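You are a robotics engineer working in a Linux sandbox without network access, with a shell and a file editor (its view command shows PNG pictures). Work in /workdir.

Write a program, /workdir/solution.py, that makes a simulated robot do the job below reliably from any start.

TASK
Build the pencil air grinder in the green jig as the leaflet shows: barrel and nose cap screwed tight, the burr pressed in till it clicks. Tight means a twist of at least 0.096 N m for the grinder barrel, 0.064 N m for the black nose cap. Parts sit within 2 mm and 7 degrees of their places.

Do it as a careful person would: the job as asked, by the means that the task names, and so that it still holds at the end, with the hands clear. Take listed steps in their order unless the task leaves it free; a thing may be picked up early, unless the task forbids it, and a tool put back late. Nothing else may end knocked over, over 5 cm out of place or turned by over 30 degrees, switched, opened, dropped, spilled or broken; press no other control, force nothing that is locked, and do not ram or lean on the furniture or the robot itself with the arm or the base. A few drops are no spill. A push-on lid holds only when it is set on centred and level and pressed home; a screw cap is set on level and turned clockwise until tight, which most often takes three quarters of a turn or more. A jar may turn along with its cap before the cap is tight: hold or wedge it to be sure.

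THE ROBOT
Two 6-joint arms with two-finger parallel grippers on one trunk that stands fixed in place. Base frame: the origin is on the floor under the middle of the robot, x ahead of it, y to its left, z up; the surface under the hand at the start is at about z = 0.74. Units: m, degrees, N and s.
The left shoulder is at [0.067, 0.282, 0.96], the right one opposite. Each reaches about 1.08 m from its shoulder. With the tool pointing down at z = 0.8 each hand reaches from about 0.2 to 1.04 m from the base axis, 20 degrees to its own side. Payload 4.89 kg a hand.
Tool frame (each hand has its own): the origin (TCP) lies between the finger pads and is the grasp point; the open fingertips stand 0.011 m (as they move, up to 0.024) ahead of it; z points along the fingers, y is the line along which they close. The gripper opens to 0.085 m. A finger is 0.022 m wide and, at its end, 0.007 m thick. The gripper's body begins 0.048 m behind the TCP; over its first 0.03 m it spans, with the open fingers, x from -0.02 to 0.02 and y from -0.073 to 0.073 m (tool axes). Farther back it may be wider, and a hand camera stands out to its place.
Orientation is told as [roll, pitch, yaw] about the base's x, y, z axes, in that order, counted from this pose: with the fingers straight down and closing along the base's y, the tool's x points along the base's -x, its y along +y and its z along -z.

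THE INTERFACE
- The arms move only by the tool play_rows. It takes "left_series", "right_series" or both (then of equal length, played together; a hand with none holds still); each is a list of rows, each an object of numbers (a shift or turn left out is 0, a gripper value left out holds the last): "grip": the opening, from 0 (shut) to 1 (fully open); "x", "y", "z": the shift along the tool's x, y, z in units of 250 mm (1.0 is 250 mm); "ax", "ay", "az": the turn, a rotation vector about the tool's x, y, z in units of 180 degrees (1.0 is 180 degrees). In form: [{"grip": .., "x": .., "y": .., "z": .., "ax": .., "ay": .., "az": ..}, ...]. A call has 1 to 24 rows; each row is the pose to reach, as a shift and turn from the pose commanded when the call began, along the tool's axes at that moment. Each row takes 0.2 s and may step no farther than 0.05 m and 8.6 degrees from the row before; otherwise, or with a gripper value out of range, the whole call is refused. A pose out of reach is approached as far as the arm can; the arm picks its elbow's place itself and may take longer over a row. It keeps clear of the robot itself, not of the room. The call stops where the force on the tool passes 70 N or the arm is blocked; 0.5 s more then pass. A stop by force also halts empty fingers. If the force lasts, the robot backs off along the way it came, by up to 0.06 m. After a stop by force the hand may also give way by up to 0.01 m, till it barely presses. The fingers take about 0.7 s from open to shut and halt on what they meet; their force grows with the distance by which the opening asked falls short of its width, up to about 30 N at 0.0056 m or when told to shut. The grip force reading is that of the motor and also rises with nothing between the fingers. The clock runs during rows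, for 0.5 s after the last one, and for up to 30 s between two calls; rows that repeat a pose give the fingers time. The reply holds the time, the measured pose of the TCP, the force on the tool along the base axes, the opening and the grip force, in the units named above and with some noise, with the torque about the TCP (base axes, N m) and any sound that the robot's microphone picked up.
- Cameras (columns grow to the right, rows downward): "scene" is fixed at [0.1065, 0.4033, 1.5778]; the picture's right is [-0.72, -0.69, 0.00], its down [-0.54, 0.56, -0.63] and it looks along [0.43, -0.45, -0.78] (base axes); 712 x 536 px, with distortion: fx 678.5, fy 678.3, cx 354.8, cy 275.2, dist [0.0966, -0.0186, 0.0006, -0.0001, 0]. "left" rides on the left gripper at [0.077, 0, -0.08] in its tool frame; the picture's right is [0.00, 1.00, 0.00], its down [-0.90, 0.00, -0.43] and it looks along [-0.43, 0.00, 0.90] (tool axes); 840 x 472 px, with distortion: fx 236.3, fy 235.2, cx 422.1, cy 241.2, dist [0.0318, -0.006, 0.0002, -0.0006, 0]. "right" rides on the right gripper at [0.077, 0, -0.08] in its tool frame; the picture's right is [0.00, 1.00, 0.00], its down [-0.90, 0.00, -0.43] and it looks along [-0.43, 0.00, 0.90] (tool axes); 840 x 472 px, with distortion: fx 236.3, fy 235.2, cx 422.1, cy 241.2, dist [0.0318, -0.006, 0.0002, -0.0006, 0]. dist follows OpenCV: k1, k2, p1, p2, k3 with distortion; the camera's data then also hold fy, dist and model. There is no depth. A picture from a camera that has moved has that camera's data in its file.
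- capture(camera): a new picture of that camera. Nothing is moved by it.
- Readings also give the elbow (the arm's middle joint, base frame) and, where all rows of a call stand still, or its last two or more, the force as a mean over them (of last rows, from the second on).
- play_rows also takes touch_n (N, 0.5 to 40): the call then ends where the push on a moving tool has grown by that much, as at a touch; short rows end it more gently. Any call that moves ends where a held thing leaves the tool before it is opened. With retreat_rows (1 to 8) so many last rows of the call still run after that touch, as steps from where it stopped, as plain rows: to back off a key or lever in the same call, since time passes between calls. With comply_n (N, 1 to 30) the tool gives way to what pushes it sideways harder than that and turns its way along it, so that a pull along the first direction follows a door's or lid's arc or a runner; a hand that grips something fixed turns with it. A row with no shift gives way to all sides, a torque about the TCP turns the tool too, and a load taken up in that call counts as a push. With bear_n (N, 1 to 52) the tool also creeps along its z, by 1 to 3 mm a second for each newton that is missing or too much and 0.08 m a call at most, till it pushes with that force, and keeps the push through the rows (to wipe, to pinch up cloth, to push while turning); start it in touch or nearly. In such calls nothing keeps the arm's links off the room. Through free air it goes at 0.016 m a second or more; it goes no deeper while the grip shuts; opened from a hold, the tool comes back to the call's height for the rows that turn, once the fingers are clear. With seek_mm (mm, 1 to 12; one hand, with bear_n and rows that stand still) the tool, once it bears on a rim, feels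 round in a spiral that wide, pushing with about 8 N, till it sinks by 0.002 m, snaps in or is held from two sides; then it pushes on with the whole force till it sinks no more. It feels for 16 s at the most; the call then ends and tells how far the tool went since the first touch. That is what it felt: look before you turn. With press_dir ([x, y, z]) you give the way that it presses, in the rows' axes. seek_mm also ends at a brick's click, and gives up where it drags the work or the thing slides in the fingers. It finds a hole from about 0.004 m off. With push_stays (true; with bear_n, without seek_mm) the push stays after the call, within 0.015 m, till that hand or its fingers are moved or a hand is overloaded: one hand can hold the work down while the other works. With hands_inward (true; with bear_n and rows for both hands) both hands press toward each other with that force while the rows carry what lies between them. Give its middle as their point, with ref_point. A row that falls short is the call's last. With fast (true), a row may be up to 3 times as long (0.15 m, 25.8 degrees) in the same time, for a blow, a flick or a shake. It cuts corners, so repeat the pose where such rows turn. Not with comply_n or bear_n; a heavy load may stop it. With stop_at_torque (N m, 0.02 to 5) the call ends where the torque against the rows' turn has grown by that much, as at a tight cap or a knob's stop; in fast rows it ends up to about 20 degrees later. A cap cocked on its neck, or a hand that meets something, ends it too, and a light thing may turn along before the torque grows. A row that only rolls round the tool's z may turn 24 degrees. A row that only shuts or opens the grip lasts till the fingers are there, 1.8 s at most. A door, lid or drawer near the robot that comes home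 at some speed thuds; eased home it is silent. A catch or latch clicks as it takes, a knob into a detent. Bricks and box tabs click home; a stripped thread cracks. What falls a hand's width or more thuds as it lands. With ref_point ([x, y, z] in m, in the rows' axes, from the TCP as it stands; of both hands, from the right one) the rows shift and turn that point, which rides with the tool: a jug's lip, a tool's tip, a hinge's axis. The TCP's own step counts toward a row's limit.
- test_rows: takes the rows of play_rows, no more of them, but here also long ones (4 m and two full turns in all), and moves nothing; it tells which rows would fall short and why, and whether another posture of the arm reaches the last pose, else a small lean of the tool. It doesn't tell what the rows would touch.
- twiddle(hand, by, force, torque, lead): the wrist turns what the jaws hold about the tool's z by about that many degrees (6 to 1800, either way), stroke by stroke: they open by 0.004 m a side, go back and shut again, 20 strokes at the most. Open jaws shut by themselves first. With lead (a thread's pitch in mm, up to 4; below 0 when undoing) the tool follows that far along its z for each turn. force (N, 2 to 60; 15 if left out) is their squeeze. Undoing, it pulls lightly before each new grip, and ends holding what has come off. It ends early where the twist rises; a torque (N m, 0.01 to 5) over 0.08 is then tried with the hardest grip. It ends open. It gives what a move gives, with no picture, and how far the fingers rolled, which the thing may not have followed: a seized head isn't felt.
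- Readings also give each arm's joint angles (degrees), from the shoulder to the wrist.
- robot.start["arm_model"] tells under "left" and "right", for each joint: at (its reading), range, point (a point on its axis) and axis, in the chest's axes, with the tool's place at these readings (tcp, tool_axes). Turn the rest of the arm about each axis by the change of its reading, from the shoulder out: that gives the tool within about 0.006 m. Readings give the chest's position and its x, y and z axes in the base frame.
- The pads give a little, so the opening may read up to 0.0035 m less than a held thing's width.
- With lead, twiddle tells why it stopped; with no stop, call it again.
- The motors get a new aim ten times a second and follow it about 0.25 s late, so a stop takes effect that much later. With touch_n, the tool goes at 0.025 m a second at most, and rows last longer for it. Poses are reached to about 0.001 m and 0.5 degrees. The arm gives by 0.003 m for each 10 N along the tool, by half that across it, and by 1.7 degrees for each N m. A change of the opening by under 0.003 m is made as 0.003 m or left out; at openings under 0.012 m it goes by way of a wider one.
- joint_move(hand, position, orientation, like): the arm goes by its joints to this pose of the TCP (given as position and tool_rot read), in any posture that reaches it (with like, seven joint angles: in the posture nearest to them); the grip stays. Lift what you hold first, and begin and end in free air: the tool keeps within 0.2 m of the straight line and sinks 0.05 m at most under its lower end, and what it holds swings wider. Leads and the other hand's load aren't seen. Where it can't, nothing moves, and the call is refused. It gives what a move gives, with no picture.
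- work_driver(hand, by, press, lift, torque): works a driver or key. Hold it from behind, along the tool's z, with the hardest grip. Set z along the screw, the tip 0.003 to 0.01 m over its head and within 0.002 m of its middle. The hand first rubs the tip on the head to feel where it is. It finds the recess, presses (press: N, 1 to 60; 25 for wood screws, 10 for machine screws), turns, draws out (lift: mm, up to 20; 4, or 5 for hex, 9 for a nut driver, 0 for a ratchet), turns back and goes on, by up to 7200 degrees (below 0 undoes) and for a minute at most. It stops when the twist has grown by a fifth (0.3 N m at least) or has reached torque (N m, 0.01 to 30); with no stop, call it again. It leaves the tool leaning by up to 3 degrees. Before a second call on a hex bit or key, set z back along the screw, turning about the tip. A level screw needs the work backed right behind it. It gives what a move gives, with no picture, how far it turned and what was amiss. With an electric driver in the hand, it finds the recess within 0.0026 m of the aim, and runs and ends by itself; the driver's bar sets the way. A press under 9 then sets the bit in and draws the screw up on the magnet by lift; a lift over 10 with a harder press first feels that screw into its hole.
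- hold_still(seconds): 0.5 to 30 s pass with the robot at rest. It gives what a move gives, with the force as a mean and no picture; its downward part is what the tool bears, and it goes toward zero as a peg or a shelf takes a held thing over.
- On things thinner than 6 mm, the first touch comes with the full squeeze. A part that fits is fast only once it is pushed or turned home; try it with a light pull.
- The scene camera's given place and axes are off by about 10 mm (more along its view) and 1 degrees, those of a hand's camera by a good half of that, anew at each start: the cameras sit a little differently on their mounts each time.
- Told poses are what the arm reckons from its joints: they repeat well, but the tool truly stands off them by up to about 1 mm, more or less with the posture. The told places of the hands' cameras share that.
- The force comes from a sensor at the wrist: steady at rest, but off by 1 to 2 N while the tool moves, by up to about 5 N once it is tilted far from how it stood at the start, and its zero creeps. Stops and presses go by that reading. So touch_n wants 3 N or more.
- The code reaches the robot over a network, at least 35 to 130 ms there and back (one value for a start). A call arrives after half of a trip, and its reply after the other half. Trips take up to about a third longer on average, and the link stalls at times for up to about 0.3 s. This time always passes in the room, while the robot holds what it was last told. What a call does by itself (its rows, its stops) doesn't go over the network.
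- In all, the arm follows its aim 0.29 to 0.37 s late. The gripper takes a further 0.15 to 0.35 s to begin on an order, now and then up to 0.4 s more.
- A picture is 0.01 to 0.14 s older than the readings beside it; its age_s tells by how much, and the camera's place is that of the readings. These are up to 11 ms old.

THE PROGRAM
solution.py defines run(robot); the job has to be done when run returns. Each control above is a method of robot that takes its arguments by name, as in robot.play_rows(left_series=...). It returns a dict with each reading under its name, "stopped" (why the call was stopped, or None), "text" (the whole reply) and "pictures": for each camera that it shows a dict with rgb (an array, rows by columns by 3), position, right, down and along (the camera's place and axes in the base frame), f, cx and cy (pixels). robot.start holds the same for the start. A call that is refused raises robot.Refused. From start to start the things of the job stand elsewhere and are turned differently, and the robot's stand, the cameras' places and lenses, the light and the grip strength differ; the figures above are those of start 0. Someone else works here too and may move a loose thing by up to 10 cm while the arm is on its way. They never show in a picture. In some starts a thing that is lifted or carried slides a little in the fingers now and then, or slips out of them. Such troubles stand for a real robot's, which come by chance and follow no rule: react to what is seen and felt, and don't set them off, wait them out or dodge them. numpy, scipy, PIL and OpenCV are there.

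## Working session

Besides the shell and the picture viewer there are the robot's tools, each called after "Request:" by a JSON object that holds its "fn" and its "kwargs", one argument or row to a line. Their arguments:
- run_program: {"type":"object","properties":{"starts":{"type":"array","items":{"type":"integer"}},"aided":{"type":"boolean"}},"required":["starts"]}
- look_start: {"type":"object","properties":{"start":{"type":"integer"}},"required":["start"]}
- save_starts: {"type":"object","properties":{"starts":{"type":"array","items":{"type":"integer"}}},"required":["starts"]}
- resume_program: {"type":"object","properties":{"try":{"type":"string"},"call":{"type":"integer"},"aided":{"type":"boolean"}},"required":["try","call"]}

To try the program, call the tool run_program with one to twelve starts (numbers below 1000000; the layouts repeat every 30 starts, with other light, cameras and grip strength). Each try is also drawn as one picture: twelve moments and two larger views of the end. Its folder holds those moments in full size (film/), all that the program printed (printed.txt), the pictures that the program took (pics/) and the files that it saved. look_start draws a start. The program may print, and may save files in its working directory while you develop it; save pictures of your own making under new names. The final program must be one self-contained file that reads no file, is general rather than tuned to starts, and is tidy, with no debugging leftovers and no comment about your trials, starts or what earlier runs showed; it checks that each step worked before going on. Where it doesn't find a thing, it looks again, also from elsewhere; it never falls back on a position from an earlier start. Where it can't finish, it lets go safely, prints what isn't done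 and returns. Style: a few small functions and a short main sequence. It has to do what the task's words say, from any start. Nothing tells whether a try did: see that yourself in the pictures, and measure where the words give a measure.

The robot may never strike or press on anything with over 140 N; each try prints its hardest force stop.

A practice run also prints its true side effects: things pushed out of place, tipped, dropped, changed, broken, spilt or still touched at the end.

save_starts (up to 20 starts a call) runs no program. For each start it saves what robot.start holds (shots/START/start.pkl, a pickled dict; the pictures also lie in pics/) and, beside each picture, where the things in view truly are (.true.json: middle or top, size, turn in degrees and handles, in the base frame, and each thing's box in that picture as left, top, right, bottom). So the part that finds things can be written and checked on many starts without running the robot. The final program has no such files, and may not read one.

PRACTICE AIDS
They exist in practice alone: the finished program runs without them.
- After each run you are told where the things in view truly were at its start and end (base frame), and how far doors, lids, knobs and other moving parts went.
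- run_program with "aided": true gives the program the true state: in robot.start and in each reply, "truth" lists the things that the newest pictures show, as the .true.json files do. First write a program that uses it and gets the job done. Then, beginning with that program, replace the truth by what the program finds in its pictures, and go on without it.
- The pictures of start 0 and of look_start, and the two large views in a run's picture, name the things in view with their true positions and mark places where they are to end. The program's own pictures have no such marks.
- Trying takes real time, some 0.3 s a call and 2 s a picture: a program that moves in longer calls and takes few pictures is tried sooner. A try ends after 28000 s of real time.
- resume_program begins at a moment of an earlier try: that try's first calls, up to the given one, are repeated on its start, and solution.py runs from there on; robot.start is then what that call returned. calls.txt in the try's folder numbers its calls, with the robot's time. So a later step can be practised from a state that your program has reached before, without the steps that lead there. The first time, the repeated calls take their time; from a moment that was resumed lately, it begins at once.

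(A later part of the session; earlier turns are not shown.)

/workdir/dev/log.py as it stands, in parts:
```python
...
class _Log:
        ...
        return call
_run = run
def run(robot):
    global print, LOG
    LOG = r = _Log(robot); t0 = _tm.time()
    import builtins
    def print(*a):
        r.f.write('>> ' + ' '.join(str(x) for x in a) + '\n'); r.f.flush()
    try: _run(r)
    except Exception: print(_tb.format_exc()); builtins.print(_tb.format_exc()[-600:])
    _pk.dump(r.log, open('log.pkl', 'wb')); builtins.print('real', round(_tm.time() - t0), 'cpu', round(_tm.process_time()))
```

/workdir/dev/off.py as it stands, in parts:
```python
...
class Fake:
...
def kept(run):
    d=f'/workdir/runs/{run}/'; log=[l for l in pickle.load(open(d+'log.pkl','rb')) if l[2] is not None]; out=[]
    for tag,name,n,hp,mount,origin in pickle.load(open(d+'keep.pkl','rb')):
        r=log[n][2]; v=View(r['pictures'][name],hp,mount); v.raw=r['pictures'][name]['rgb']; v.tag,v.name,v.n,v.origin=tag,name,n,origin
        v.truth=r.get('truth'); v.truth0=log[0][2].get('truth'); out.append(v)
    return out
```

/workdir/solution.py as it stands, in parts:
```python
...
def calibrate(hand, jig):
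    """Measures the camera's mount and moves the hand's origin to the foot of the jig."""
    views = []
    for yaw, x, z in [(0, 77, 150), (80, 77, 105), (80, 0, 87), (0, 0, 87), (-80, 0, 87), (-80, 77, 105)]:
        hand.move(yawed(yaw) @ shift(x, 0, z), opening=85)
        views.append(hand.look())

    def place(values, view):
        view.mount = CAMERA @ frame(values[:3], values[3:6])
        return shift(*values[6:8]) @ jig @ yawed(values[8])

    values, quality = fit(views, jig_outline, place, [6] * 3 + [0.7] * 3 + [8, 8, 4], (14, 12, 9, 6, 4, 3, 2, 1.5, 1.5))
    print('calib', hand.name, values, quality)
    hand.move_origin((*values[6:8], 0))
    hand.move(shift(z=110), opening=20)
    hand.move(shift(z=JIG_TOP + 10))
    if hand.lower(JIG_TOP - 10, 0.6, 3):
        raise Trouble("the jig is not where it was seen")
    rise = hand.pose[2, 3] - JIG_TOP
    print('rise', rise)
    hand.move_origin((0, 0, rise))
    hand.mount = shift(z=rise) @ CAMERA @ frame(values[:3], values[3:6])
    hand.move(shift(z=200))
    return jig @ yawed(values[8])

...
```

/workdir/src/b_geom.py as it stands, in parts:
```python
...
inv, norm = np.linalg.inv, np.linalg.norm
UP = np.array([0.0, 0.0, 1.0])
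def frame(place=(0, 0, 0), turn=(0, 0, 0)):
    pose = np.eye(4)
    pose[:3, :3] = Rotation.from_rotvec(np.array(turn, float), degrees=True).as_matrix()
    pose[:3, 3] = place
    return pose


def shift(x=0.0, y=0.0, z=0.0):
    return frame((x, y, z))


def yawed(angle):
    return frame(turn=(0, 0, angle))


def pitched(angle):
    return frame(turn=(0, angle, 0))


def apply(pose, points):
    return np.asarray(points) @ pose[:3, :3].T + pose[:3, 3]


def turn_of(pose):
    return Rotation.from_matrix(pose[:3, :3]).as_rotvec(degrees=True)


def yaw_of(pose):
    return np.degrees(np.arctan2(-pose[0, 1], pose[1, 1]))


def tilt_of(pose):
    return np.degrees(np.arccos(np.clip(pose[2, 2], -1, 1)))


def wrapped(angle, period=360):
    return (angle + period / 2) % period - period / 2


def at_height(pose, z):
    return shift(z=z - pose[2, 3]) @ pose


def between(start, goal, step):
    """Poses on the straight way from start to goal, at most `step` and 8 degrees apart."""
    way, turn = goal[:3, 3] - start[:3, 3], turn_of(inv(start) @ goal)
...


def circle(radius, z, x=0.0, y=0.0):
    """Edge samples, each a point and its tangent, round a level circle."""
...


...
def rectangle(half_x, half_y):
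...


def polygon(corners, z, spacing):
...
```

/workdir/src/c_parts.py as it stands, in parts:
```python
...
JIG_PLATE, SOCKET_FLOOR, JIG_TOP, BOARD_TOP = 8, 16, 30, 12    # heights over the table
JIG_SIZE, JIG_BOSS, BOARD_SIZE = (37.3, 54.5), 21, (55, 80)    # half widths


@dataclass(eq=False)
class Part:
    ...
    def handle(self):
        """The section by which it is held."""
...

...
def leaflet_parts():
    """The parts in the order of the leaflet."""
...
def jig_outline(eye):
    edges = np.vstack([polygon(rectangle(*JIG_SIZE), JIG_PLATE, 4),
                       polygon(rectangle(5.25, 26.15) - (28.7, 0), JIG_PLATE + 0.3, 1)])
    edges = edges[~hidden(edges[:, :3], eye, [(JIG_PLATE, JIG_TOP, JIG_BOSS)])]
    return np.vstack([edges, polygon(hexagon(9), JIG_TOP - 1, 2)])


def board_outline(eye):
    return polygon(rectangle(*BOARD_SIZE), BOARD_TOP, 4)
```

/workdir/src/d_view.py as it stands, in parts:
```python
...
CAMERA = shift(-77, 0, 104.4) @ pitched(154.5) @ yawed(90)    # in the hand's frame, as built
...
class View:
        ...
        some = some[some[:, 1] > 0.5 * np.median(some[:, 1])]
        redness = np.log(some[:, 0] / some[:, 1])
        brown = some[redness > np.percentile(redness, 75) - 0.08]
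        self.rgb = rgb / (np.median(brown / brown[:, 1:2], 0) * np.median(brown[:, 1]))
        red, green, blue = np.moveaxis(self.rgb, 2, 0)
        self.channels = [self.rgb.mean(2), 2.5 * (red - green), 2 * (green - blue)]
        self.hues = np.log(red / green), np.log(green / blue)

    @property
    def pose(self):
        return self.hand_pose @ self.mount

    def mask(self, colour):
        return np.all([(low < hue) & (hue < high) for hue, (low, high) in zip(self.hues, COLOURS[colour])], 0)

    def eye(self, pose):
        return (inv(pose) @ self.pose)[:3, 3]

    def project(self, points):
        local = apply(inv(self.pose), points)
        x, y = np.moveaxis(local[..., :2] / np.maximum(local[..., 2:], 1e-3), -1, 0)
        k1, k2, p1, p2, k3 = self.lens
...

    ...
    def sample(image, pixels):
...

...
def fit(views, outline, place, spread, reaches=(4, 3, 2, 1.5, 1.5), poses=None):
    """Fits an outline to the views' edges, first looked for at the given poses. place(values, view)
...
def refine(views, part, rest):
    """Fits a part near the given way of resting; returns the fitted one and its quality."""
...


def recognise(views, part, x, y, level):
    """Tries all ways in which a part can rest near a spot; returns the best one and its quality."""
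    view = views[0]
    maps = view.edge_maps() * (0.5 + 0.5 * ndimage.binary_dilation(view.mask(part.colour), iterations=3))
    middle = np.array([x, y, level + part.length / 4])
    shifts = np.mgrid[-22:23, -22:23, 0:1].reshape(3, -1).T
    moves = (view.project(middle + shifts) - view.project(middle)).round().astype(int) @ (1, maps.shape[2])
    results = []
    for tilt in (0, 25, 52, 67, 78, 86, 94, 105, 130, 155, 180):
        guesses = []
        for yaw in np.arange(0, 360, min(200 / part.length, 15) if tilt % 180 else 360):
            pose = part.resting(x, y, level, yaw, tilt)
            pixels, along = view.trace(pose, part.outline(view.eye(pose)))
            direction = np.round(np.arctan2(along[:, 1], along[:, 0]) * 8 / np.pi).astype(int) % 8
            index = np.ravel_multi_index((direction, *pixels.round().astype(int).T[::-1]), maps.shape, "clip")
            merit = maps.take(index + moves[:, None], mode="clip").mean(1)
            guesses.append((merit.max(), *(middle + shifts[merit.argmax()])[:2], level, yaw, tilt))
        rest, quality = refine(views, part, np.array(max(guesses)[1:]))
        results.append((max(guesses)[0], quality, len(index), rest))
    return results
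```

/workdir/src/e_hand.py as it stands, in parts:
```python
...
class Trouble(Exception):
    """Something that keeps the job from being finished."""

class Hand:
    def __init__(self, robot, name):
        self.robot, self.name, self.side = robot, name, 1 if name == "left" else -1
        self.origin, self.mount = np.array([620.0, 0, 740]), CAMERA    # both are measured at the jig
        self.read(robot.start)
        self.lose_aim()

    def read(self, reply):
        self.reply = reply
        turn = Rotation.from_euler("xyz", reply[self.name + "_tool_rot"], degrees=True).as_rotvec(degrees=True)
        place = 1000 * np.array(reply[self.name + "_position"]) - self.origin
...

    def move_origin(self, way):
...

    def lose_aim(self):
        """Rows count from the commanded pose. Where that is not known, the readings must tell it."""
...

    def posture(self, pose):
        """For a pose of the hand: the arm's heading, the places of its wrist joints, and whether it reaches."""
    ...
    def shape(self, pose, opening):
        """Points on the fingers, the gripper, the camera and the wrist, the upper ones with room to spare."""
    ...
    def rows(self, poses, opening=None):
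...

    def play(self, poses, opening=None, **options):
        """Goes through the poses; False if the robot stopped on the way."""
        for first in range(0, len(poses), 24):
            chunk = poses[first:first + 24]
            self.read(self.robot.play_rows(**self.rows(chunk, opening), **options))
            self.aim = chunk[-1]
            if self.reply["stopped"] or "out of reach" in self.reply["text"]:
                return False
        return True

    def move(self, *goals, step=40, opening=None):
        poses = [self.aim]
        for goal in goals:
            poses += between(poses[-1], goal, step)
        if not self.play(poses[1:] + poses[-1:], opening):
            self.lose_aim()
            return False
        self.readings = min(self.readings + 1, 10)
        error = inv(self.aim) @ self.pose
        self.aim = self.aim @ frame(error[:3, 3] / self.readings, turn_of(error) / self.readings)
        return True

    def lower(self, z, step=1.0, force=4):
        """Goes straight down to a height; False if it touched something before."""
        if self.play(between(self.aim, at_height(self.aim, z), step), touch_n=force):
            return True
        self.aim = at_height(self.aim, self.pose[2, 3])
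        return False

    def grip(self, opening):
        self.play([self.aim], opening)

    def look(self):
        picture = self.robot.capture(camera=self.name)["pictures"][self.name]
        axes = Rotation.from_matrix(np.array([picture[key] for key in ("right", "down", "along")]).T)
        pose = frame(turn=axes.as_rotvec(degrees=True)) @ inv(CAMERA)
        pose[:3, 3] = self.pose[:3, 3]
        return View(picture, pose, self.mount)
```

View /workdir/pics/a.png

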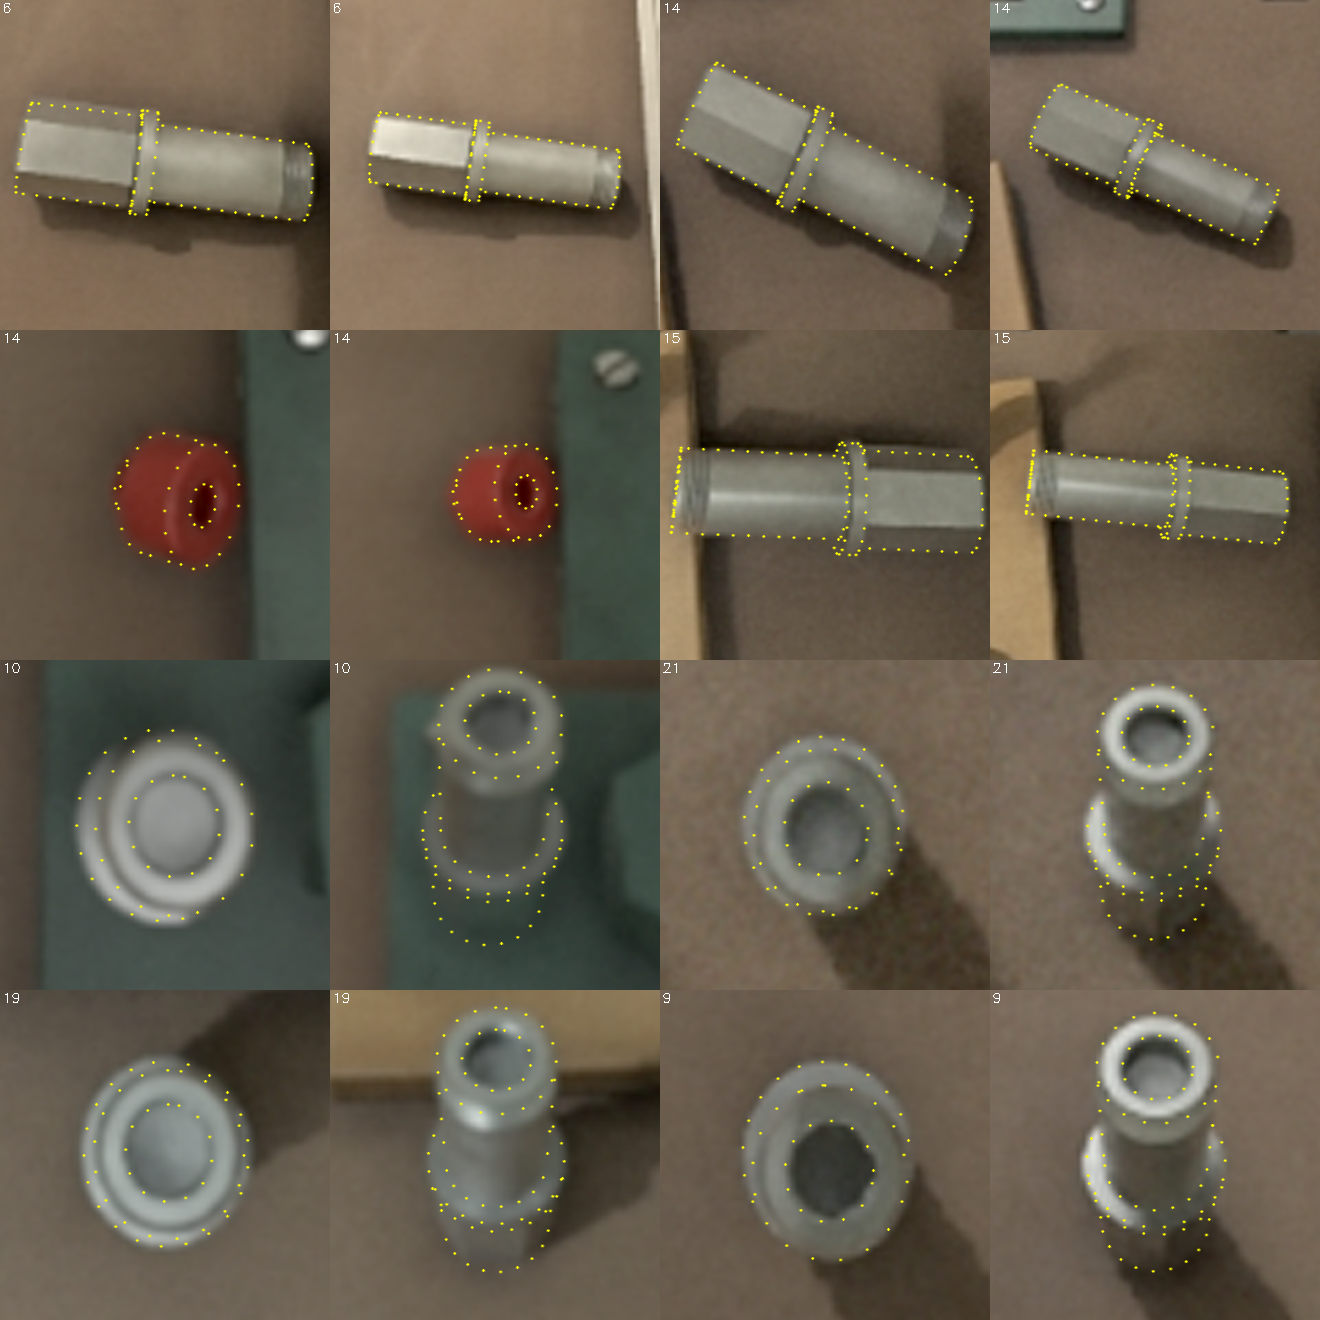

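```bash
cd /workdir && python - <<'E'
p='src/d_view.py'; s=open(p).read()
s=s.replace('''        results.append((max(guesses)[0], quality, len(index), rest))
    return results
''','''        results.append((quality - 0.1 * (tilt % 180 and abs(rest[4] - 90) > 8), quality, *rest))
    dbg('recognise', np.array(sorted(results)[::-1][:3]).round(2).tolist())
    return np.array(max(results)[2:]), max(results)[1]
''')
open(p,'w').write(s)
p='src/c_parts.py'; s=open(p).read()
s=s.replace('''yaw, tilt

    @property
    def length''','''yaw, tilt
    home: bool = False

    @property
    def length''')
s=s.replace('''def board_outline''','''def slab(size, top):
    return np.mgrid[-size[0]:size[0], -size[1]:size[1], top:top + 1].reshape(3, -1).T


def board_outline''')
open(p,'w').write(s)
p='src/e_hand.py'; s=open(p).read()
s=s.replace('''

class Hand:''','''

class Dropped(Trouble):
    """The part has left the fingers."""


class Hand:''')
s=s.replace('''        self.read(robot.start)
''','''        self.load = self.held = None    # the part in the fingers and its pose there
        self.read(robot.start)
''')
s=s[:s.index('    def play(')]+'''    def play(self, poses, opening=None, **options):
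        """Goes through the poses; False if the robot stopped on the way."""
        for first in range(0, len(poses), 24):
            chunk = poses[first:first + 24]
            self.read(self.robot.play_rows(**self.rows(chunk, opening), **options))
            self.aim = chunk[-1]
            if self.load and (self.width < 2 or "left the tool" in self.reply["text"]):
                self.lose_aim()
                raise Dropped(f"the {self.load.name} slipped out")
            if self.reply["stopped"] or "out of reach" in self.reply["text"]:
                return False
        return True

    def move(self, *goals, step=40, opening=None):
        """Goes through free air."""
        poses = [self.aim]
        for goal in goals:
            poses += between(poses[-1], goal, step)
        if not self.play(poses[1:] + poses[-1:], opening):
            self.lose_aim()
            raise Trouble(f"the {self.name} arm was held up: {self.reply['stopped'] or 'out of reach'}")
        self.readings = min(self.readings + 1, 10)
        error = inv(self.aim) @ self.pose
        self.aim = self.aim @ frame(error[:3, 3] / self.readings, turn_of(error) / self.readings)

    def lower(self, z, step=1.0, force=4):
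        """Goes straight down to a height; False if it touched something before."""
        if self.play(between(self.aim, at_height(self.aim, z), step), touch_n=force):
            return True
        self.aim = at_height(self.aim, self.pose[2, 3])
        return False

    def lift(self, rise):
        self.play(between(self.aim, shift(z=rise) @ self.aim, 6))

    def grip(self, opening):
        self.load = None
        self.play([self.aim], opening)

'''+s[s.index('    def look('):]
open(p,'w').write(s)
E
cat > src/f_bench.py <<'E'

# ---------------------------------------------------------------- the bench

CELL, CORNER = 2, np.array([-450, -600])
GRID = np.moveaxis(np.mgrid[CORNER[0]:-CORNER[0]:CELL, CORNER[1]:-CORNER[1]:CELL, 0:1][..., 0], 0, -1)
YAWS = sorted(range(-150, 151, 15), key=abs)
TALLEST = 95    # no loose thing stands higher than this


def cells(points):
    return tuple(((points[..., :2] - CORNER) / CELL).round().astype(int).clip(0, np.array(GRID.shape[:2]) - 1).T)


def clearance(points, heights):
    return (points[:, 2] - heights[cells(points)]).min()


class Bench:
    """The table and what is on it, counted from the foot of the jig, and the hand that is at work."""

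    def __init__(self, robot):
        self.hands = [Hand(robot, "right"), Hand(robot, "left")]
        self.hand, self.parts = self.hands[0], leaflet_parts()
        self.jig, self.boards = frame(), []
        self.backdrop = np.full(GRID.shape[:2], 270.0)    # the leaflet may be anywhere until it is seen

    def heights(self, without=()):
        """A map of how high things stand."""
        points = [apply(self.jig, np.vstack([slab(JIG_SIZE, JIG_PLATE), slab((JIG_BOSS, 18), JIG_TOP)]))]
        posts = [circle(r, 24, x, y)[:, :3] for r in (4, 10) for x in (-30, 30) for y in (-55, 0, 55)]
        points += [apply(board, np.vstack([slab(BOARD_SIZE, BOARD_TOP), *posts])) for board in self.boards]
        points += [apply(part.pose, part.surface) for part in self.parts if part.rest is not None and part not in without]
        points, heights = np.vstack(points), self.backdrop.copy()
        np.maximum.at(heights, cells(points), points[:, 2])
        return ndimage.maximum_filter(heights, 3)

    def park(self, hand):
        parking = shift(z=300) @ frame((450, 400 * hand.side, 0) - hand.origin * (1, 1, 0))
        self.travel(parking, 40, hand)

    def use(self, hand):
        if hand is not self.hand:
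            self.park(self.hand)
            self.hand = hand
        return hand

    def hand_for(self, place):
        """Keeps the hand at work unless the place lies well over on the other one's side."""
        if self.hand.side * (place[1] + self.hand.origin[1]) < -90:
            self.use(next(hand for hand in self.hands if hand is not self.hand))
        return self.hand

    def route(self, hand, goal):
        """The way up and over everything to the goal, or to as near above it as is safe."""
        ends = hand.aim, goal
        headings = np.array([hand.posture(pose)[0] for pose in ends])
        yaw = np.mean(headings + wrapped([yaw_of(pose) for pose in ends] - headings))
        stops = [at_height(pose, 0) for pose in (hand.aim, frame(sum(ends)[:3, 3] / 2) @ yawed(yaw), goal)]
        heights = np.maximum(self.heights([hand.load]), TALLEST)
        load = apply(hand.held, hand.load.surface) if hand.load else np.zeros((1, 3))
        poses = [stops[0]] + between(*stops[:2], 20) + between(*stops[1:], 20)
        needs = np.array([12 - clearance(np.vstack([hand.shape(pose, 40), apply(pose, load)]), heights) for pose in poses])
        needs = ndimage.maximum_filter(needs, 5)
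        needs[[0, -1]] = np.maximum(needs[[0, -1]], [pose[2, 3] for pose in ends])
        needs = np.maximum(needs, np.linspace(needs[0], needs[-1], len(needs)))
        return [at_height(pose, z) for pose, z in zip(poses, needs)]

    def travel(self, goal, opening=None, hand=None):
        hand = hand or self.hand
        way = self.route(hand, goal)
        hand.move(*way, opening=opening)

    def view_pose(self, place, height=0):
        """A pose in reach from which the camera looks straight down on a place."""
        for yaw in YAWS:
            pose = shift(*place[:2], height) @ yawed(yaw) @ shift(*-self.hand.mount[:2, 3])
            if all(self.hand.posture(stop)[2] for stop in self.route(self.hand, pose)[2:]):
                return pose
        return None

    def look_down(self, place, height=0, opening=None):
        pose = self.view_pose(place, height)
        if pose is None:
            raise Trouble("a place to look at is out of reach")
        self.travel(pose, opening)
        return self.hand.look()

E
cat > src/g_find.py <<'E'

# ---------------------------------------------------------------- finding things

def ground_plan(view, mask, z=0):
    return view.sample(mask, view.project(GRID + z * UP))


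def find_plate(plan, size, bonus=0):
    """The merit and the pose of the rectangle that best fits a patch of a ground plan."""
    x, y = np.mgrid[-60:61, -60:61] * CELL
    best = -np.inf, None
    for yaw in range(-88, 89, 4):
        cos, sin = yawed(yaw)[:2, 0]
        outside = np.maximum(abs(cos * x + sin * y) - size[0], abs(cos * y - sin * x) - size[1])
        face, rim = outside < 0, (outside > 2) & (outside < 14)
        merit = cv2.filter2D(plan, -1, face / face.sum() - rim / rim.sum()) + bonus
        if merit.max() > best[0]:
            best = merit.max(), frame(GRID.reshape(-1, 3)[merit.argmax()]) @ yawed(yaw)
    return best


def spot_jig(view):
    paper = ndimage.uniform_filter(ground_plan(view, view.mask("grey")), 160 // CELL)
    return find_plate(ground_plan(view, view.mask("teal"), JIG_PLATE), JIG_SIZE, -paper)


def find_jig(bench):
    """Finds the jig roughly, and the leaflet that leans behind it."""
    for place in (-20, 0), (40, -120), (-150, 100), (-150, -150):
        merit, jig = spot_jig(bench.look_down(place, opening=85))
        if merit > 0.5:
            break
    else:
        raise Trouble("the green jig is not to be seen")
    for hand in bench.hands:
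        hand.move_origin(jig[:3, 3])
    bench.jig = yawed(yaw_of(jig))
    map_backdrop(bench, bench.look_down((-50, 0)))


def map_backdrop(bench, view):
    """Takes every wide pale thing beyond the jig for a slope as steep as the leaflet."""
    pale = ground_plan(view, (view.hues[0] < -0.09) & ~view.fingers) * (GRID[..., 0] > 50) > 0.5
    sheet = ndimage.grey_opening(ndimage.grey_closing(pale, 3), 50 // CELL)
    bench.backdrop = np.minimum(1.5 * CELL * np.maximum.accumulate(sheet).cumsum(0), 270)


def calibrate(bench, hand):
    """Measures the camera's mount and moves the hand's origin to the middle of the jig."""
    views = []
    for yaw, x, z in (0, 60, 150), (80, 77, 105), (80, 0, 87), (0, 0, 87), (-80, 0, 87), (-80, 77, 105):
        pose = yawed(yaw) @ shift(x, 0, z)
        if not views:
            bench.travel(pose, 85)
        hand.move(pose)
        views.append(hand.look())

    def place(values, view):
        view.mount = CAMERA @ frame(values[:3], values[3:6])
        return shift(*values[6:8]) @ bench.jig @ yawed(values[8])

    values, quality = fit(views, jig_outline, place, [8] * 3 + [0.7] * 3 + [10, 10, 4],
                          (7, 6, 4, 3, 2, 1.5, 1.5), [spot_jig(view)[1] for view in views])
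    dbg('calib', hand.name, values, quality)
    if quality < 0.6:
        raise Trouble(f"the {hand.name} camera's pictures of the jig do not agree")
    hand.move_origin((*values[6:8], 0))
    hand.mount, bench.jig = CAMERA @ frame(values[:3], values[3:6]), bench.jig @ yawed(values[8])


def feel_jig(bench, hand):
    """Sets the hand's zero of height by touching the top of the jig."""
    heights = bench.heights()
    poses = [shift(z=JIG_TOP + 1) @ yawed(yaw) for yaw in YAWS[:13]]
    pose = max(poses, key=lambda pose: clearance(hand.shape(pose, 30), heights))
    bench.travel(pose, 20)
    hand.move(shift(z=9) @ pose)
    if hand.lower(JIG_TOP - 10, 0.7, 3):
        raise Trouble("the jig is not where it was seen")
    rise = hand.pose[2, 3] - JIG_TOP
    dbg('rise', rise)
    hand.move_origin(rise * UP)
    hand.mount = shift(z=rise) @ hand.mount


def find_boards(bench):
    """Finds both parts boards, and with them the parts that still stand on their posts."""
    for place in (-90, 0), (-160, 0), (-90, 120 * bench.hand.side), (-200, -80 * bench.hand.side):
        view = bench.look_down(place, 300, 85)
        plan, boards = ground_plan(view, view.mask("wood"), BOARD_TOP), []
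        for _ in range(2):
            merit, pose = find_plate(plan, BOARD_SIZE)
            plan[cells(apply(pose, slab(BOARD_SIZE, 0)))] = 0
            (x, y, yaw), quality = fit([view], board_outline, lambda v, _: pose @ shift(*v[:2]) @ yawed(v[2]), [4, 4, 3])
            dbg('board', merit, quality, (pose @ shift(x, y))[:3, 3] + bench.hand.origin, yaw_of(pose) + yaw)
            if merit > 0.45 and quality > 0.3:
                boards.append(pose @ shift(x, y) @ yawed(yaw))
        if len(boards) == 2:
            break
    else:
        raise Trouble("a parts board is not to be seen")
    bench.boards = sorted(boards, key=lambda board: board[1, 3])
    for part in bench.parts:
        if part.post:
            part.rest = np.r_[apply(bench.boards[part.post[0] == "left"], part.post[1]), 0, 0]


def strays(bench, view, part):
    """Places where something of the part's colour shows that no known thing accounts for, best first."""
    known = view.fingers.astype(np.uint8)
    shapes = [apply(other.pose, other.surface) for other in bench.parts if other is not part and other.rest is not None]
    shapes.append(apply(bench.jig, LABEL[:, :3]))
    for pixels in map(view.project, shapes):
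        if abs(pixels).max() < 2000:
            cv2.fillConvexPoly(known, cv2.convexHull(pixels.round().astype(np.int32)), 1)
    unknown = ~ndimage.binary_dilation(known, iterations=3)
    foreign = ground_plan(view, (view.hues[0] < -0.09) & unknown) * (norm(GRID, axis=2) > 70)
    on_table = (ndimage.gaussian_filter(foreign, 25 / CELL) < 0.4) & (bench.backdrop == 0)
    merit = ndimage.gaussian_filter(ground_plan(view, view.mask(part.colour) & unknown, 10) * on_table, 8 / CELL)
    peaks = (merit == ndimage.maximum_filter(merit, 50 // CELL)) & (merit > part.handle[2] / 70)
    dbg('strays', np.c_[GRID[peaks][:, :2], merit[peaks]].round(2).tolist())
    return GRID[peaks][np.argsort(-merit[peaks])]


def examine(bench, part, place):
    """Looks closely at a place, from above and from the side; True if the part is there."""
    hand = bench.hand_for(place)
    if bench.view_pose(place) is None:
        return False
    views = [bench.look_down(place, opening=50)]
    near = [spot for spot in strays(bench, views[0], part) if norm(spot - place) < 50]
    if not near:
        return False
    bench.travel(frame(near[0]) @ yawed(yaw_of(hand.aim)))
    views.append(hand.look())
    level = ndimage.minimum_filter(bench.heights(bench.parts), 5)[cells(near[0])]
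    rest, quality = recognise(views, part, *near[0][:2], level)
    if quality > 0.45:
        part.rest, part.post = rest, None
    return quality > 0.45


def search(bench, part, last_seen=(0, 0)):
    """Looks for a part all over the table, beginning where it was last seen."""
    stations = [(x, y) for x in (-230, -100, 30) for y in (-260, -80, 80, 260)]
    stations.sort(key=lambda station: norm(np.subtract(station, last_seen)))
    part.rest, examined = None, []
    for station in [np.subtract(last_seen, (30, 0))] + stations:
        bench.hand_for(station)
        if bench.view_pose(station, 170) is None:
            continue
        view = bench.look_down(station, 170, 85)
        for place in strays(bench, view, part)[:4]:
            if norm(place[:2] - station) < 280 and sum(norm(place - other) < 20 for other in examined) < 2:
                examined.append(place)
                if examine(bench, part, place):
                    return
    raise Trouble(f"the {part.name} is not to be found")


def confirm(bench, part):
    """Looks down on a part; returns the view if it still rests where it was."""
    bench.hand_for(part.rest)
    view = bench.look_down(part.rest, opening=2 * part.handle[2] + 14)
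    rest, quality = refine([view], part, part.rest)
    dbg('confirm', rest - part.rest, quality)
    if quality < 0.4:
        return None
    part.rest[:2] = rest[:2]
    return view


def locate(bench, part):
    """Makes sure of where a part is, since it or its board may have been moved; returns a view of it."""
    for _ in range(3):
        view = confirm(bench, part)
        if not view and part.post:
            find_boards(bench)
            view = confirm(bench, part)
        if view:
            return view
        search(bench, part, part.rest[:2])
    raise Trouble(f"the {part.name} cannot be made out")


def survey(bench):
    for hand in bench.hands:
        bench.park(hand)
    find_jig(bench)
    for hand in bench.hands:
        calibrate(bench, bench.use(hand))
    map_backdrop(bench, bench.look_down((-30, 0), 250))
    find_boards(bench)
    for part in bench.parts:
        if not part.post:
            search(bench, part)
    for hand in sorted(bench.hands, key=lambda hand: hand is not bench.hand):
        feel_jig(bench, bench.use(hand))

E
cat > src/h_handle.py <<'E'

# ---------------------------------------------------------------- handling parts

def grasps(part):
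    """Ways to take a part as it rests, best first: poses of the hand in the part's frame."""
    _, _, level, yaw, tilt = part.rest
    if tilt == 0:
        yield from (shift(z=part.hold) @ yawed(turn) for turn in YAWS)
        return
    middle = apply(part.pose, np.mean(part.handle[:2]) * UP)
    room = middle[2] - level - 0.8
    depth = min(4, room / 2)
    ways = [(0, pitch) for pitch in (28, 20, 0)] + [(turn, 0) for turn in YAWS[1:13]]
    for (turn, pitch), flip, slide in product(ways, (180, 0), (0, 5, -5)):
        sin, _, cos = pitched(pitch)[:3, 2]
        aside = max(0, 11 - (room - depth * cos) / (sin + 1e-6))    # keeps the pad's corner off the table
        if abs(aside + slide) < 9.5:
            pose = frame(middle) @ yawed(yaw + turn) @ pitched(pitch) @ shift(-aside - slide, 0, -depth) @ yawed(flip)
            yield inv(part.pose) @ pose


def choose_grasp(bench, part):
    hand, heights = bench.hand, bench.heights([part])
    for grasp in grasps(part):
        points = apply(inv(grasp), part.surface)
        width = 2 * abs(points[(points[:, 2] > 2) & (abs(points[:, 0]) < 12), 1]).max()
        for opening in width + 14, width + 7:
            pose = part.pose @ grasp
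            if hand.posture(at_height(pose, 130))[2] and clearance(hand.shape(pose, opening), heights) > 0:
                return grasp, opening
    raise Trouble(f"there is no room for the fingers at the {part.name}")


def take(bench, part):
    """Finds a part and takes hold of it; False if that did not work out."""
    top_view = locate(bench, part)
    hand = bench.hand
    grasp, opening = choose_grasp(bench, part)
    above = at_height(part.pose @ grasp, apply(part.pose, part.surface)[:, 2].max() + 14)
    bench.travel(above, opening)
    hand.move(above, step=25)
    view = hand.look()
    rest, quality = refine([view], part, part.rest)
    dbg('pre', rest - part.rest, quality)
    if quality < 0.35:
        return False
    part.rest = refine([top_view, view], part, part.rest)[0]
    dbg_truth(hand, part, part.pose)
    pose = part.pose @ grasp
    hand.move(at_height(pose, above[2, 3] - 6))
    if not hand.lower(pose[2, 3], 2.5):
        hand.lift(0.5)
    if hand.pose[2, 3] < pose[2, 3] + 2.5:
        hand.grip(0)
    if not 2 < hand.width < opening - 3:
        let_go(hand, opening)
        return False
    x, _, z = (inv(hand.pose) @ pose)[:3, 3]
    hand.load, hand.held, part.post = part, shift(x, 0, z) @ inv(grasp), None
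    dbg('held', x, z, hand.width)
    return True


def let_go(hand, opening=None):
    hand.grip(opening or hand.width + 10)
    hand.lift(30)


def slid(hand, x, z, pitch):
    """The held part's pose after a slide between the pads."""
    pivot = hand.held @ shift(z=np.clip(inv(hand.held)[2, 3] + 8, hand.load.handle[0], hand.load.length - 2))
    return frame(pivot[:3, 3]) @ shift(x, 0, z) @ pitched(pitch) @ frame(-pivot[:3, 3]) @ hand.held


def seen_in_hand(hand):
    """How the held part shows against the pose that it should have: shift along x and z, and pitch."""
    view, results = hand.look(), []
    for guess in np.array(list(product([0], (0, -4, -8), (0, -10, 10, -20, 20, -30, 30)))):
        values, quality = fit([view], hand.load.outline, lambda v, _: shift(y=v[3]) @ slid(hand, *guess + v[:3]), [1.5, 2, 6, 0.7])
        results.append((quality - 0.03 * guess.any(), *guess + values[:3]))
    dbg('in hand', np.array(results[0]), np.array(max(results)))
    dbg_truth(hand, hand.load, hand.pose @ hand.held)
    return np.array(max(results)[1:])


def put_down(bench, turn_it=True):
    """Sets the held part on a free spot of the table, as near to upright as the hand can turn it."""
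    hand, part = bench.hand, bench.hand.load
    heights = bench.heights([part])
    room = ndimage.distance_transform_edt(heights == 0, CELL)
    merit = 4 * np.minimum(room, 70) - norm(GRID - (-110, 30 * hand.side, 0), axis=2)
    x, y, _ = GRID.reshape(-1, 3)[merit.argmax()]
    tilt = np.degrees(np.arctan2(hand.held[0, 2], hand.held[2, 2]))
    pitches = [-tilt, np.sign(tilt) * 90 - tilt, 0] if turn_it else [0]
    for pitch, yaw in product(pitches, sorted(YAWS, key=lambda yaw: abs(abs(yaw) - 75 * (abs(tilt) > 30)))):
        pose = shift(x, y) @ yawed(yaw) @ pitched(pitch)
        pose = shift(z=-apply(pose @ hand.held, part.surface)[:, 2].min()) @ pose
        if abs(pitch) < 75 and hand.posture(pose)[2] and clearance(hand.shape(pose, hand.width + 12), heights) > -6:
            break
    dbg('put down', x, y, yaw, pitch)
    bench.travel(pose)
    hand.move(shift(z=14) @ pose, step=25)
    hand.lower(pose[2, 3] - 8, force=3)
    placed = hand.pose @ hand.held
    let_go(hand)
    part.rest = None
    middle = apply(placed, part.length / 2 * UP) * (1, 1, 0)
    if not examine(bench, part, middle):
        search(bench, part, middle[:2])


def work_axis(bench):
    """Where the top of the work stands, as the hand at work sees it."""
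    built = [part for part in bench.parts if part.home]
    if not built:
        return np.zeros(2)
    top = max(built, key=lambda part: part.seat + part.length)
    end = np.vstack([circle(radius, top.length - 0.6) for radius in (top.sections[-1][2], top.bores[1])])
    view = bench.look_down((0, 0))
    axis, quality = fit([view], lambda _: end, lambda v, _: shift(*v, SOCKET_FLOOR + top.seat), [2, 2], (3, 2, 1.5, 1.5))
    dbg('axis', axis, quality)
    dbg_truth(bench.hand, top, shift(*axis, SOCKET_FLOOR + top.seat))
    dbg_truth(bench.hand, built[-1], shift(*axis, SOCKET_FLOOR + built[-1].seat))
    return axis


def insert(bench, part, axis):
    """Lowers the held part into or over the work, shifting it where it catches; True once it is down."""
    hand = bench.hand
    start, floor = hand.aim, hand.aim[2, 3] - (hand.aim @ hand.held)[2, 3] + SOCKET_FLOOR
    shifts = [frame()] + [frame(yawed(yaw_of(start) + angle)[:3, 0] * radius) for radius in (0.9, 1.8)
                          for angle in (0, 180, 60, 240, 120, 300)]
    if part is bench.parts[0]:
        shifts = [way @ yawed(turn) for way in shifts[:3] for turn in np.arange(-30, 30, 7.5)]
    loose = 8 if part.twist or part is bench.parts[-1] else 1.5    # what is left to screw or press
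    for way in shifts:
        hand.play(between(hand.aim, at_height(way @ start, hand.aim[2, 3]), 1) * 1)
        for force in 4, 7:
            for z, step in (part.entry - 2, 1), (part.seat + loose + 1, 2.5), (part.seat - 4, 1):
                if hand.aim[2, 3] > floor + z and not hand.lower(floor + z, step, force):
                    break
            dbg('stopped at', hand.pose[2, 3] - floor, part.entry, part.seat)
            if hand.pose[2, 3] - floor < part.seat + loose:
                return True
        hand.lift(3)
    hand.lift(start[2, 3] - hand.aim[2, 3])
    return False


def screw_tight(hand, part):
    hand.play([hand.aim] * 5, bear_n=5)
    hand.load = None
    for _ in range(4):
        hand.read(hand.robot.twiddle(hand=hand.name, by=1500, force=20, torque=part.twist, lead=1.2))
        hand.lose_aim()
        dbg('twiddle', (hand.pose @ hand.held)[2, 3] - SOCKET_FLOOR)
        if "rose to the torque" in hand.reply["text"]:
            return
    raise Trouble(f"the {part.name} does not get tight")


def press_home(hand, part):
    for force in 15, 28, 40:
        hand.play([hand.aim] * 10, bear_n=force)
        hand.lose_aim()
        dbg('press', (hand.pose @ hand.held)[2, 3] - SOCKET_FLOOR)
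        if "click" in hand.reply["text"]:
            return


def try_fitting(bench, part):
    """One go at a part; False if it had to be set down or was not got hold of."""
    hand = bench.hand_for(part.rest)
    axis = work_axis(bench)
    if not take(bench, part):
        return False
    hand = bench.hand
    before = seen_in_hand(hand)
    hand.lift(15)
    if part.rest[4] and part.sections[0][2] > 3:
        put_down(bench, abs(hand.held[1, 2]) < 0.1)
        return False
    heights = bench.heights([other for other in bench.parts if other.home or other is part])
    poses = [shift(*axis, SOCKET_FLOOR + part.seat) @ yawed(yaw - yaw_of(inv(hand.held))) @ inv(hand.held) for yaw in YAWS]
    seated = next(pose for pose in poses if hand.posture(shift(z=80) @ pose)[2] and clearance(hand.shape(pose, 40), heights) > 0)
    above = shift(z=part.entry - part.seat + 4) @ seated
    bench.travel(above)
    slide = seen_in_hand(hand) - before
    if norm(slide / (1.2, 2, 5)) > 1:
        dbg('SLIDE', slide)
        hand.held = slid(hand, *slide)
        put_down(bench)
        return False
    hand.move(above, step=10)
    if not insert(bench, part, axis):
        put_down(bench)
        return False
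    if part.twist:
        screw_tight(hand, part)
    elif part is bench.parts[-1]:
        press_home(hand, part)
    let_go(hand, 2 * part.handle[2] + 10)
    part.rest, part.home = np.r_[axis, SOCKET_FLOOR + part.seat, 0, 0], True
    return True


def fit_part(bench, part):
    dbg('=====', part.name)
    for _ in range(5):
        try:
            if try_fitting(bench, part):
                return
        except Dropped:
            dbg('DROPPED')
            bench.hand.grip(30)
            search(bench, part, bench.hand.pose[:2, 3])
    raise Trouble(f"the {part.name} would not go in")


def run(robot):
    bench = Bench(robot)
    survey(bench)
    for part in bench.parts:
        fit_part(bench, part)
    work_axis(bench)
    bench.park(bench.hand)
E
python - <<'E'
p='/workdir/src/c_parts.py'; s=open(p).read()
s=s.replace('''    edges = np.vstack([polygon(rectangle(*JIG_SIZE), JIG_PLATE, 4),
                       polygon(rectangle(5.25, 26.15) - (28.7, 0), JIG_PLATE + 0.3, 1)])''','''    edges = np.vstack([polygon(rectangle(*JIG_SIZE), JIG_PLATE, 4), LABEL])''')
s=s.replace('''# half widths
''','''# half widths
LABEL = polygon(rectangle(5.25, 26.15) - (28.7, 0), JIG_PLATE + 0.3, 1)
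''')
open(p,'w').write(s)
p='/workdir/src/d_view.py'; s=open(p).read()
s=s.replace('''    def mask(self''','''    @property
    def fingers(self):
        """The part of the picture that lies beyond the fingertips."""
        return np.indices(self.rgb.shape[:2])[0] > self.project(apply(self.hand_pose, (-12, 0, 5)))[1]

    def mask(self''')
open(p,'w').write(s)
p='/workdir/dev/log.py'; s=open(p).read()
s=s.replace("_run = run\n",'''def dbg(*a): print(*[round(float(x), 2) if isinstance(x, (float, np.floating)) else x for x in a])
def dbg_truth(hand, part, pose):
    c = apply(pose, part.length / 2 * UP) + hand.origin
    ts = [t for t in LOG.truth or [] if t['name'].endswith(part.name.split()[-1])]
    if ts:
        t = min(ts, key=lambda t: norm(np.array(t['centre']) * 1000 - c)); dbg('   truth-est', part.name, (np.array(t['centre']) * 1000 - c).round(1), 'tilt', t['tilt'], tilt_of(pose), 'yaw', t['yaw'])
KEEP = []; _look = Hand.look
def look(h):
    v = _look(h); KEEP.append((_tb.extract_stack()[-2].name + '<' + _tb.extract_stack()[-3].name + ' ' + (h.load.name if h.load else ''), h.name, LOG.n, v.hand_pose, v.mount, h.origin.copy(), h.held if h.load else None)); return v
Hand.look = look
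_run = run
''').replace("    _pk.dump(r.log,","    _pk.dump(KEEP, open('keep.pkl', 'wb')); _pk.dump(r.log,")
open(p,'w').write(s)
p='/workdir/dev/off.py'; s=open(p).read()
s=s.replace("for tag,name,n,hp,mount,origin in","for tag,name,n,hp,mount,origin,*more in").replace("out.append(v)\n    return out","v.held=more[0] if more else None; out.append(v)\n    return out")+"\ndef dbg(*a): print(*[round(float(x), 2) if isinstance(x, (float, np.floating)) else x for x in a])\n"
open(p,'w').write(s)
E
grep -o "stopped[^|]*left the[^|]*" runs/007_start0/trace.txt | head -1; df -h /workdir | tail -1; du -sh runs/009_start1; cd dev; cat > t6.py <<'E'
from off import *
import time
ims=[]
for s in [6,7,14,15,10,21,19,17]:
    K=kept(f'009_start{s}'); st=pickle.load(open(f'/workdir/shots/{s}/start.pkl','rb')); b=Bench(Fake(st))
    v=[v for v in K if v.tag=='high2'][0]; b.hand.origin=v.origin; map_backdrop(b,v); b.look_down=lambda *a:v
    print(s,[(t['name'],np.array(t['centre'])*1000-(0 if 'board' in t['name'] else v.origin),t['yaw']+90) for t in v.truth0 if t['name'].split()[-1] in('board','stem','plate')])
    try: find_boards(b)
    except Trouble as e: print(e)
    for w in K:
        if w.tag=='station' and w.name=='right':
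            strays(b,w,b.parts[0]); strays(b,w,b.parts[4])
    t=time.time(); b.route(b.hand,shift(0,0,0)); print(time.time()-t)
    ims.append((np.sqrt(b.heights())*15).astype(np.uint8)[::-1,::-1][50:400,100:500])
sheet(ims,4)
E
python t6.py
```

```text
stopped in row 3 (left hand): the held thing left the tool; the commanded pose is now the measured one
/dev/vda        252G  2.4G   79G   3% /
49M	runs/009_start1
6 [('inlet stem', array([  66.98, -190.19,    9.6 ]), 170.0), ('red end plate', array([111.98, 270.81,   6.6 ]), 262.0), ('left parts board', array([497., 220., 752.]), -24.0), ('right parts board', array([ 499., -186.,  752.]), -4.0)]
board 0.87 0.92 [ 498.29 -185.95  740.4 ] -3.68
board 0.52 0.57 [504.63 236.01 740.4 ] -23.74
strays [[-56.0, 176.0, 0.17], [-36.0, 220.0, 0.2], [-28.0, 46.0, 0.25], [-22.0, -36.0, 0.7], [30.0, 46.0, 0.22], [32.0, -48.0, 0.2], [56.0, -188.0, 0.72], [200.0, 198.0, 0.31]]
strays [[112.0, 268.0, 0.59]]
strays [[-34.0, -50.0, 0.19], [-34.0, 46.0, 0.2], [28.0, 46.0, 0.29], [32.0, -48.0, 0.23]]
strays []
0.0173342227935791
7 [('inlet stem', array([-30.49, -71.41,  10.5 ]), 147.0), ('red end plate', array([86.51, 89.59,  7.5 ]), 162.0), ('right parts board', array([ 767., -184.,  752.]), -32.0), ('left parts board', array([613., 142., 752.]), 27.0)]
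board 0.85 0.92 [ 765.87 -183.12  739.5 ] -32.47
board 0.54 0.62 [612.11 142.93 739.5 ] 26.84
strays [[-28.0, 48.0, 0.25], [-24.0, -72.0, 0.89], [12.0, -600.0, 0.36], [28.0, 48.0, 0.28], [36.0, -4.0, 0.13], [52.0, -600.0, 0.38], [116.0, -600.0, 0.43], [152.0, -176.0, 0.28], [188.0, 104.0, 0.84]]
strays [[86.0, 90.0, 0.54]]
strays [[-156.0, -600.0, 0.4], [-88.0, -600.0, 0.41], [-46.0, -600.0, 0.44], [-30.0, 48.0, 0.22], [-24.0, -74.0, 0.86], [0.0, -600.0, 0.44], [22.0, 50.0, 0.17]]
strays []
0.015669584274291992
14 [('inlet stem', array([ 46.22, -95.7 ,  10.  ]), 162.0), ('red end plate', array([ 5.22, 66.3 ,  7.  ]), -32.0), ('left parts board', array([600., 170., 752.]), 2.0), ('right parts board', array([ 670., -210.,  752.]), 14.0)]
board 0.83 0.95 [ 670.32 -211.13  740.  ] 14.04
board 0.71 0.81 [600.71 169.35 740.  ] 1.71
strays [[-28.0, 46.0, 0.29], [-16.0, -34.0, 0.77], [30.0, 46.0, 0.25], [34.0, -90.0, 0.78], [126.0, -186.0, 0.37], [182.0, 18.0, 0.77]]
strays [[6.0, 62.0, 0.49]]
strays [[-170.0, -600.0, 0.15], [-36.0, -48.0, 0.2], [-32.0, 46.0, 0.21], [18.0, -86.0, 0.15]]
strays [[4.0, 64.0, 0.54]]
0.016880035400390625
15 [('inlet stem', array([ -0.62, 102.85,  13.9 ]), -1.0), ('red end plate', array([ 64.38, 317.85,   6.9 ]), 227.0), ('left parts board', array([716., 233., 752.]), 8.0), ('right parts board', array([ 720., -184.,  752.]), -11.0)]
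board 0.86 0.92 [ 718.85 -184.49  740.1 ] -10.92
board 0.17 0.1 [1062.07 -560.92  740.1 ] 37.26
board 0.86 0.92 [ 718.85 -184.49  740.1 ] -10.92
board 0.17 0.1 [1062.07 -560.92  740.1 ] 37.26
board 0.86 0.92 [ 718.85 -184.49  740.1 ] -10.92
board 0.17 0.1 [1062.07 -560.92  740.1 ] 37.26
board 0.86 0.92 [ 718.85 -184.49  740.1 ] -10.92
board 0.17 0.1 [1062.07 -560.92  740.1 ] 37.26
a parts board is not to be seen
strays [[-76.0, -266.0, 0.51], [-52.0, -148.0, 0.42], [-18.0, -310.0, 0.64], [-16.0, -34.0, 0.76], [-4.0, 254.0, 0.45], [0.0, 94.0, 0.78], [6.0, 200.0, 0.22], [12.0, -160.0, 0.44], [30.0, -50.0, 0.22], [78.0, -274.0, 0.13], [102.0, -600.0, 0.12], [190.0, 172.0, 0.32]]
strays [[64.0, 314.0, 0.59]]
strays [[-62.0, -266.0, 0.53], [-42.0, -150.0, 0.45], [-38.0, -48.0, 0.23], [0.0, 92.0, 0.81], [14.0, 248.0, 0.62], [20.0, -160.0, 0.42], [24.0, 196.0, 0.12]]
strays []
0.01469874382019043
10 [('inlet stem', array([-1.39, 37.92, 39.9 ]), -26.0), ('red end plate', array([-81.39, 204.92,   6.9 ]), 67.0), ('right parts board', array([ 620., -214.,  752.]), 9.0), ('left parts board', array([617., 165., 752.]), 7.0)]
board 0.87 0.93 [ 618.99 -213.06  740.1 ] 9.01
board 0.8 0.88 [615.98 164.43 740.1 ] 7.32
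strays [[-18.0, -34.0, 0.71], [-4.0, 62.0, 0.81], [30.0, -48.0, 0.21], [124.0, -600.0, 0.41], [130.0, -180.0, 0.16], [196.0, 312.0, 0.38]]
strays [[-76.0, 202.0, 0.22]]
strays [[-142.0, -600.0, 0.35], [-38.0, -46.0, 0.24], [-36.0, -600.0, 0.38], [14.0, 60.0, 0.81]]
strays [[-82.0, 204.0, 0.61]]
0.017816781997680664
21 [('inlet stem', array([ 127.1, -241.2,   31.7]), 213.0), ('red end plate', array([ 18.1, 332.8,   6.7]), 53.0), ('left parts board', array([539., 210., 752.]), -15.0), ('right parts board', array([ 605., -154.,  752.]), 27.0)]
board 0.85 0.95 [ 605.97 -152.59  740.3 ] 26.66
board 0.63 0.94 [540.09 210.36 740.3 ] -14.59
strays [[-28.0, 46.0, 0.17], [-22.0, -36.0, 0.65], [8.0, -600.0, 0.43], [30.0, 48.0, 0.26], [32.0, -48.0, 0.22], [116.0, -600.0, 0.44], [138.0, -248.0, 0.77], [148.0, -62.0, 0.36], [186.0, 192.0, 0.82]]
strays []
strays [[-176.0, -600.0, 0.41], [-48.0, -600.0, 0.35], [-32.0, -50.0, 0.19], [-28.0, 50.0, 0.24], [2.0, -600.0, 0.32], [18.0, 52.0, 0.18]]
strays [[18.0, 334.0, 0.61]]
0.01890277862548828
19 [('inlet stem', array([ -73.17, -144.88,   31.9 ]), -32.0), ('red end plate', array([ 92.83, 167.12,   6.9 ]), 91.0), ('left parts board', array([425.,  -3., 752.]), -39.0), ('right parts board', array([ 555., -268.,  752.]), 2.0)]
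board 0.86 0.91 [ 554.59 -267.91  740.1 ] 1.67
board 0.07 0.06 [ 881.7  -529.61  740.1 ] -43.58
board 0.86 0.91 [ 554.59 -267.91  740.1 ] 1.67
board 0.07 0.06 [ 881.7  -529.61  740.1 ] -43.58
board 0.86 0.91 [ 554.59 -267.91  740.1 ] 1.67
board 0.07 0.06 [ 881.7  -529.61  740.1 ] -43.58
board 0.86 0.91 [ 554.59 -267.91  740.1 ] 1.67
board 0.07 0.06 [ 881.7  -529.61  740.1 ] -43.58
a parts board is not to be seen
strays [[-74.0, -142.0, 0.36], [-30.0, 48.0, 0.28], [-28.0, -138.0, 0.43], [-26.0, -258.0, 0.51], [-18.0, -34.0, 0.68], [6.0, -600.0, 0.45], [28.0, 48.0, 0.26], [30.0, -48.0, 0.19], [36.0, -136.0, 0.44], [48.0, -282.0, 0.64], [92.0, -600.0, 0.47], [158.0, -600.0, 0.49], [164.0, -200.0, 0.2], [204.0, 278.0, 0.37]]
strays [[92.0, 168.0, 0.6]]
strays [[-162.0, -600.0, 0.43], [-134.0, 34.0, 0.15], [-110.0, -600.0, 0.46], [-94.0, 76.0, 0.44], [-66.0, -600.0, 0.47], [-64.0, -142.0, 0.77], [-36.0, -48.0, 0.21], [-32.0, 48.0, 0.22], [-18.0, -138.0, 0.46], [-10.0, -600.0, 0.48], [-10.0, -256.0, 0.56], [30.0, 48.0, 0.26], [32.0, -48.0, 0.2], [36.0, -10.0, 0.17]]
strays []
0.020504474639892578
17 [('inlet stem', array([ 5.1 , 48.38, 39.9 ]), 250.0), ('red end plate', array([-87.9 , -44.62,   6.9 ]), 113.0), ('right parts board', array([ 472., -195.,  752.]), 37.0), ('left parts board', array([425., 242., 752.]), -31.0)]
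board 0.85 0.9 [ 472.23 -194.11  740.1 ] 37.48
board 0.2 0.44 [431.2  237.89 740.1 ] -30.78
board 0.85 0.9 [ 472.23 -194.11  740.1 ] 37.48
board 0.2 0.44 [431.2  237.89 740.1 ] -30.78
board 0.85 0.9 [ 472.23 -194.11  740.1 ] 37.48
board 0.2 0.44 [431.2  237.89 740.1 ] -30.78
board 0.85 0.9 [ 472.23 -194.11  740.1 ] 37.48
board 0.2 0.44 [431.2  237.89 740.1 ] -30.78
a parts board is not to be seen
strays [[-88.0, -156.0, 0.12], [-74.0, -292.0, 0.56], [-32.0, -280.0, 0.55], [-16.0, -34.0, 0.74], [4.0, 74.0, 0.78], [8.0, -600.0, 0.53], [30.0, -48.0, 0.18], [100.0, -600.0, 0.56], [168.0, -222.0, 0.33], [186.0, -600.0, 0.56], [194.0, 22.0, 0.85]]
strays [[-86.0, -46.0, 0.34]]
strays [[-166.0, -600.0, 0.53], [-132.0, -196.0, 0.35], [-92.0, 242.0, 0.58], [-90.0, -600.0, 0.53], [-82.0, -156.0, 0.45], [-60.0, -292.0, 0.58], [-54.0, -600.0, 0.54], [-34.0, -48.0, 0.17], [-28.0, 50.0, 0.2], [16.0, -600.0, 0.55], [22.0, 70.0, 0.79], [28.0, -274.0, 0.7], [32.0, -48.0, 0.2], [36.0, -8.0, 0.12]]
strays [[-88.0, -44.0, 0.49]]
0.01133275032043457
```

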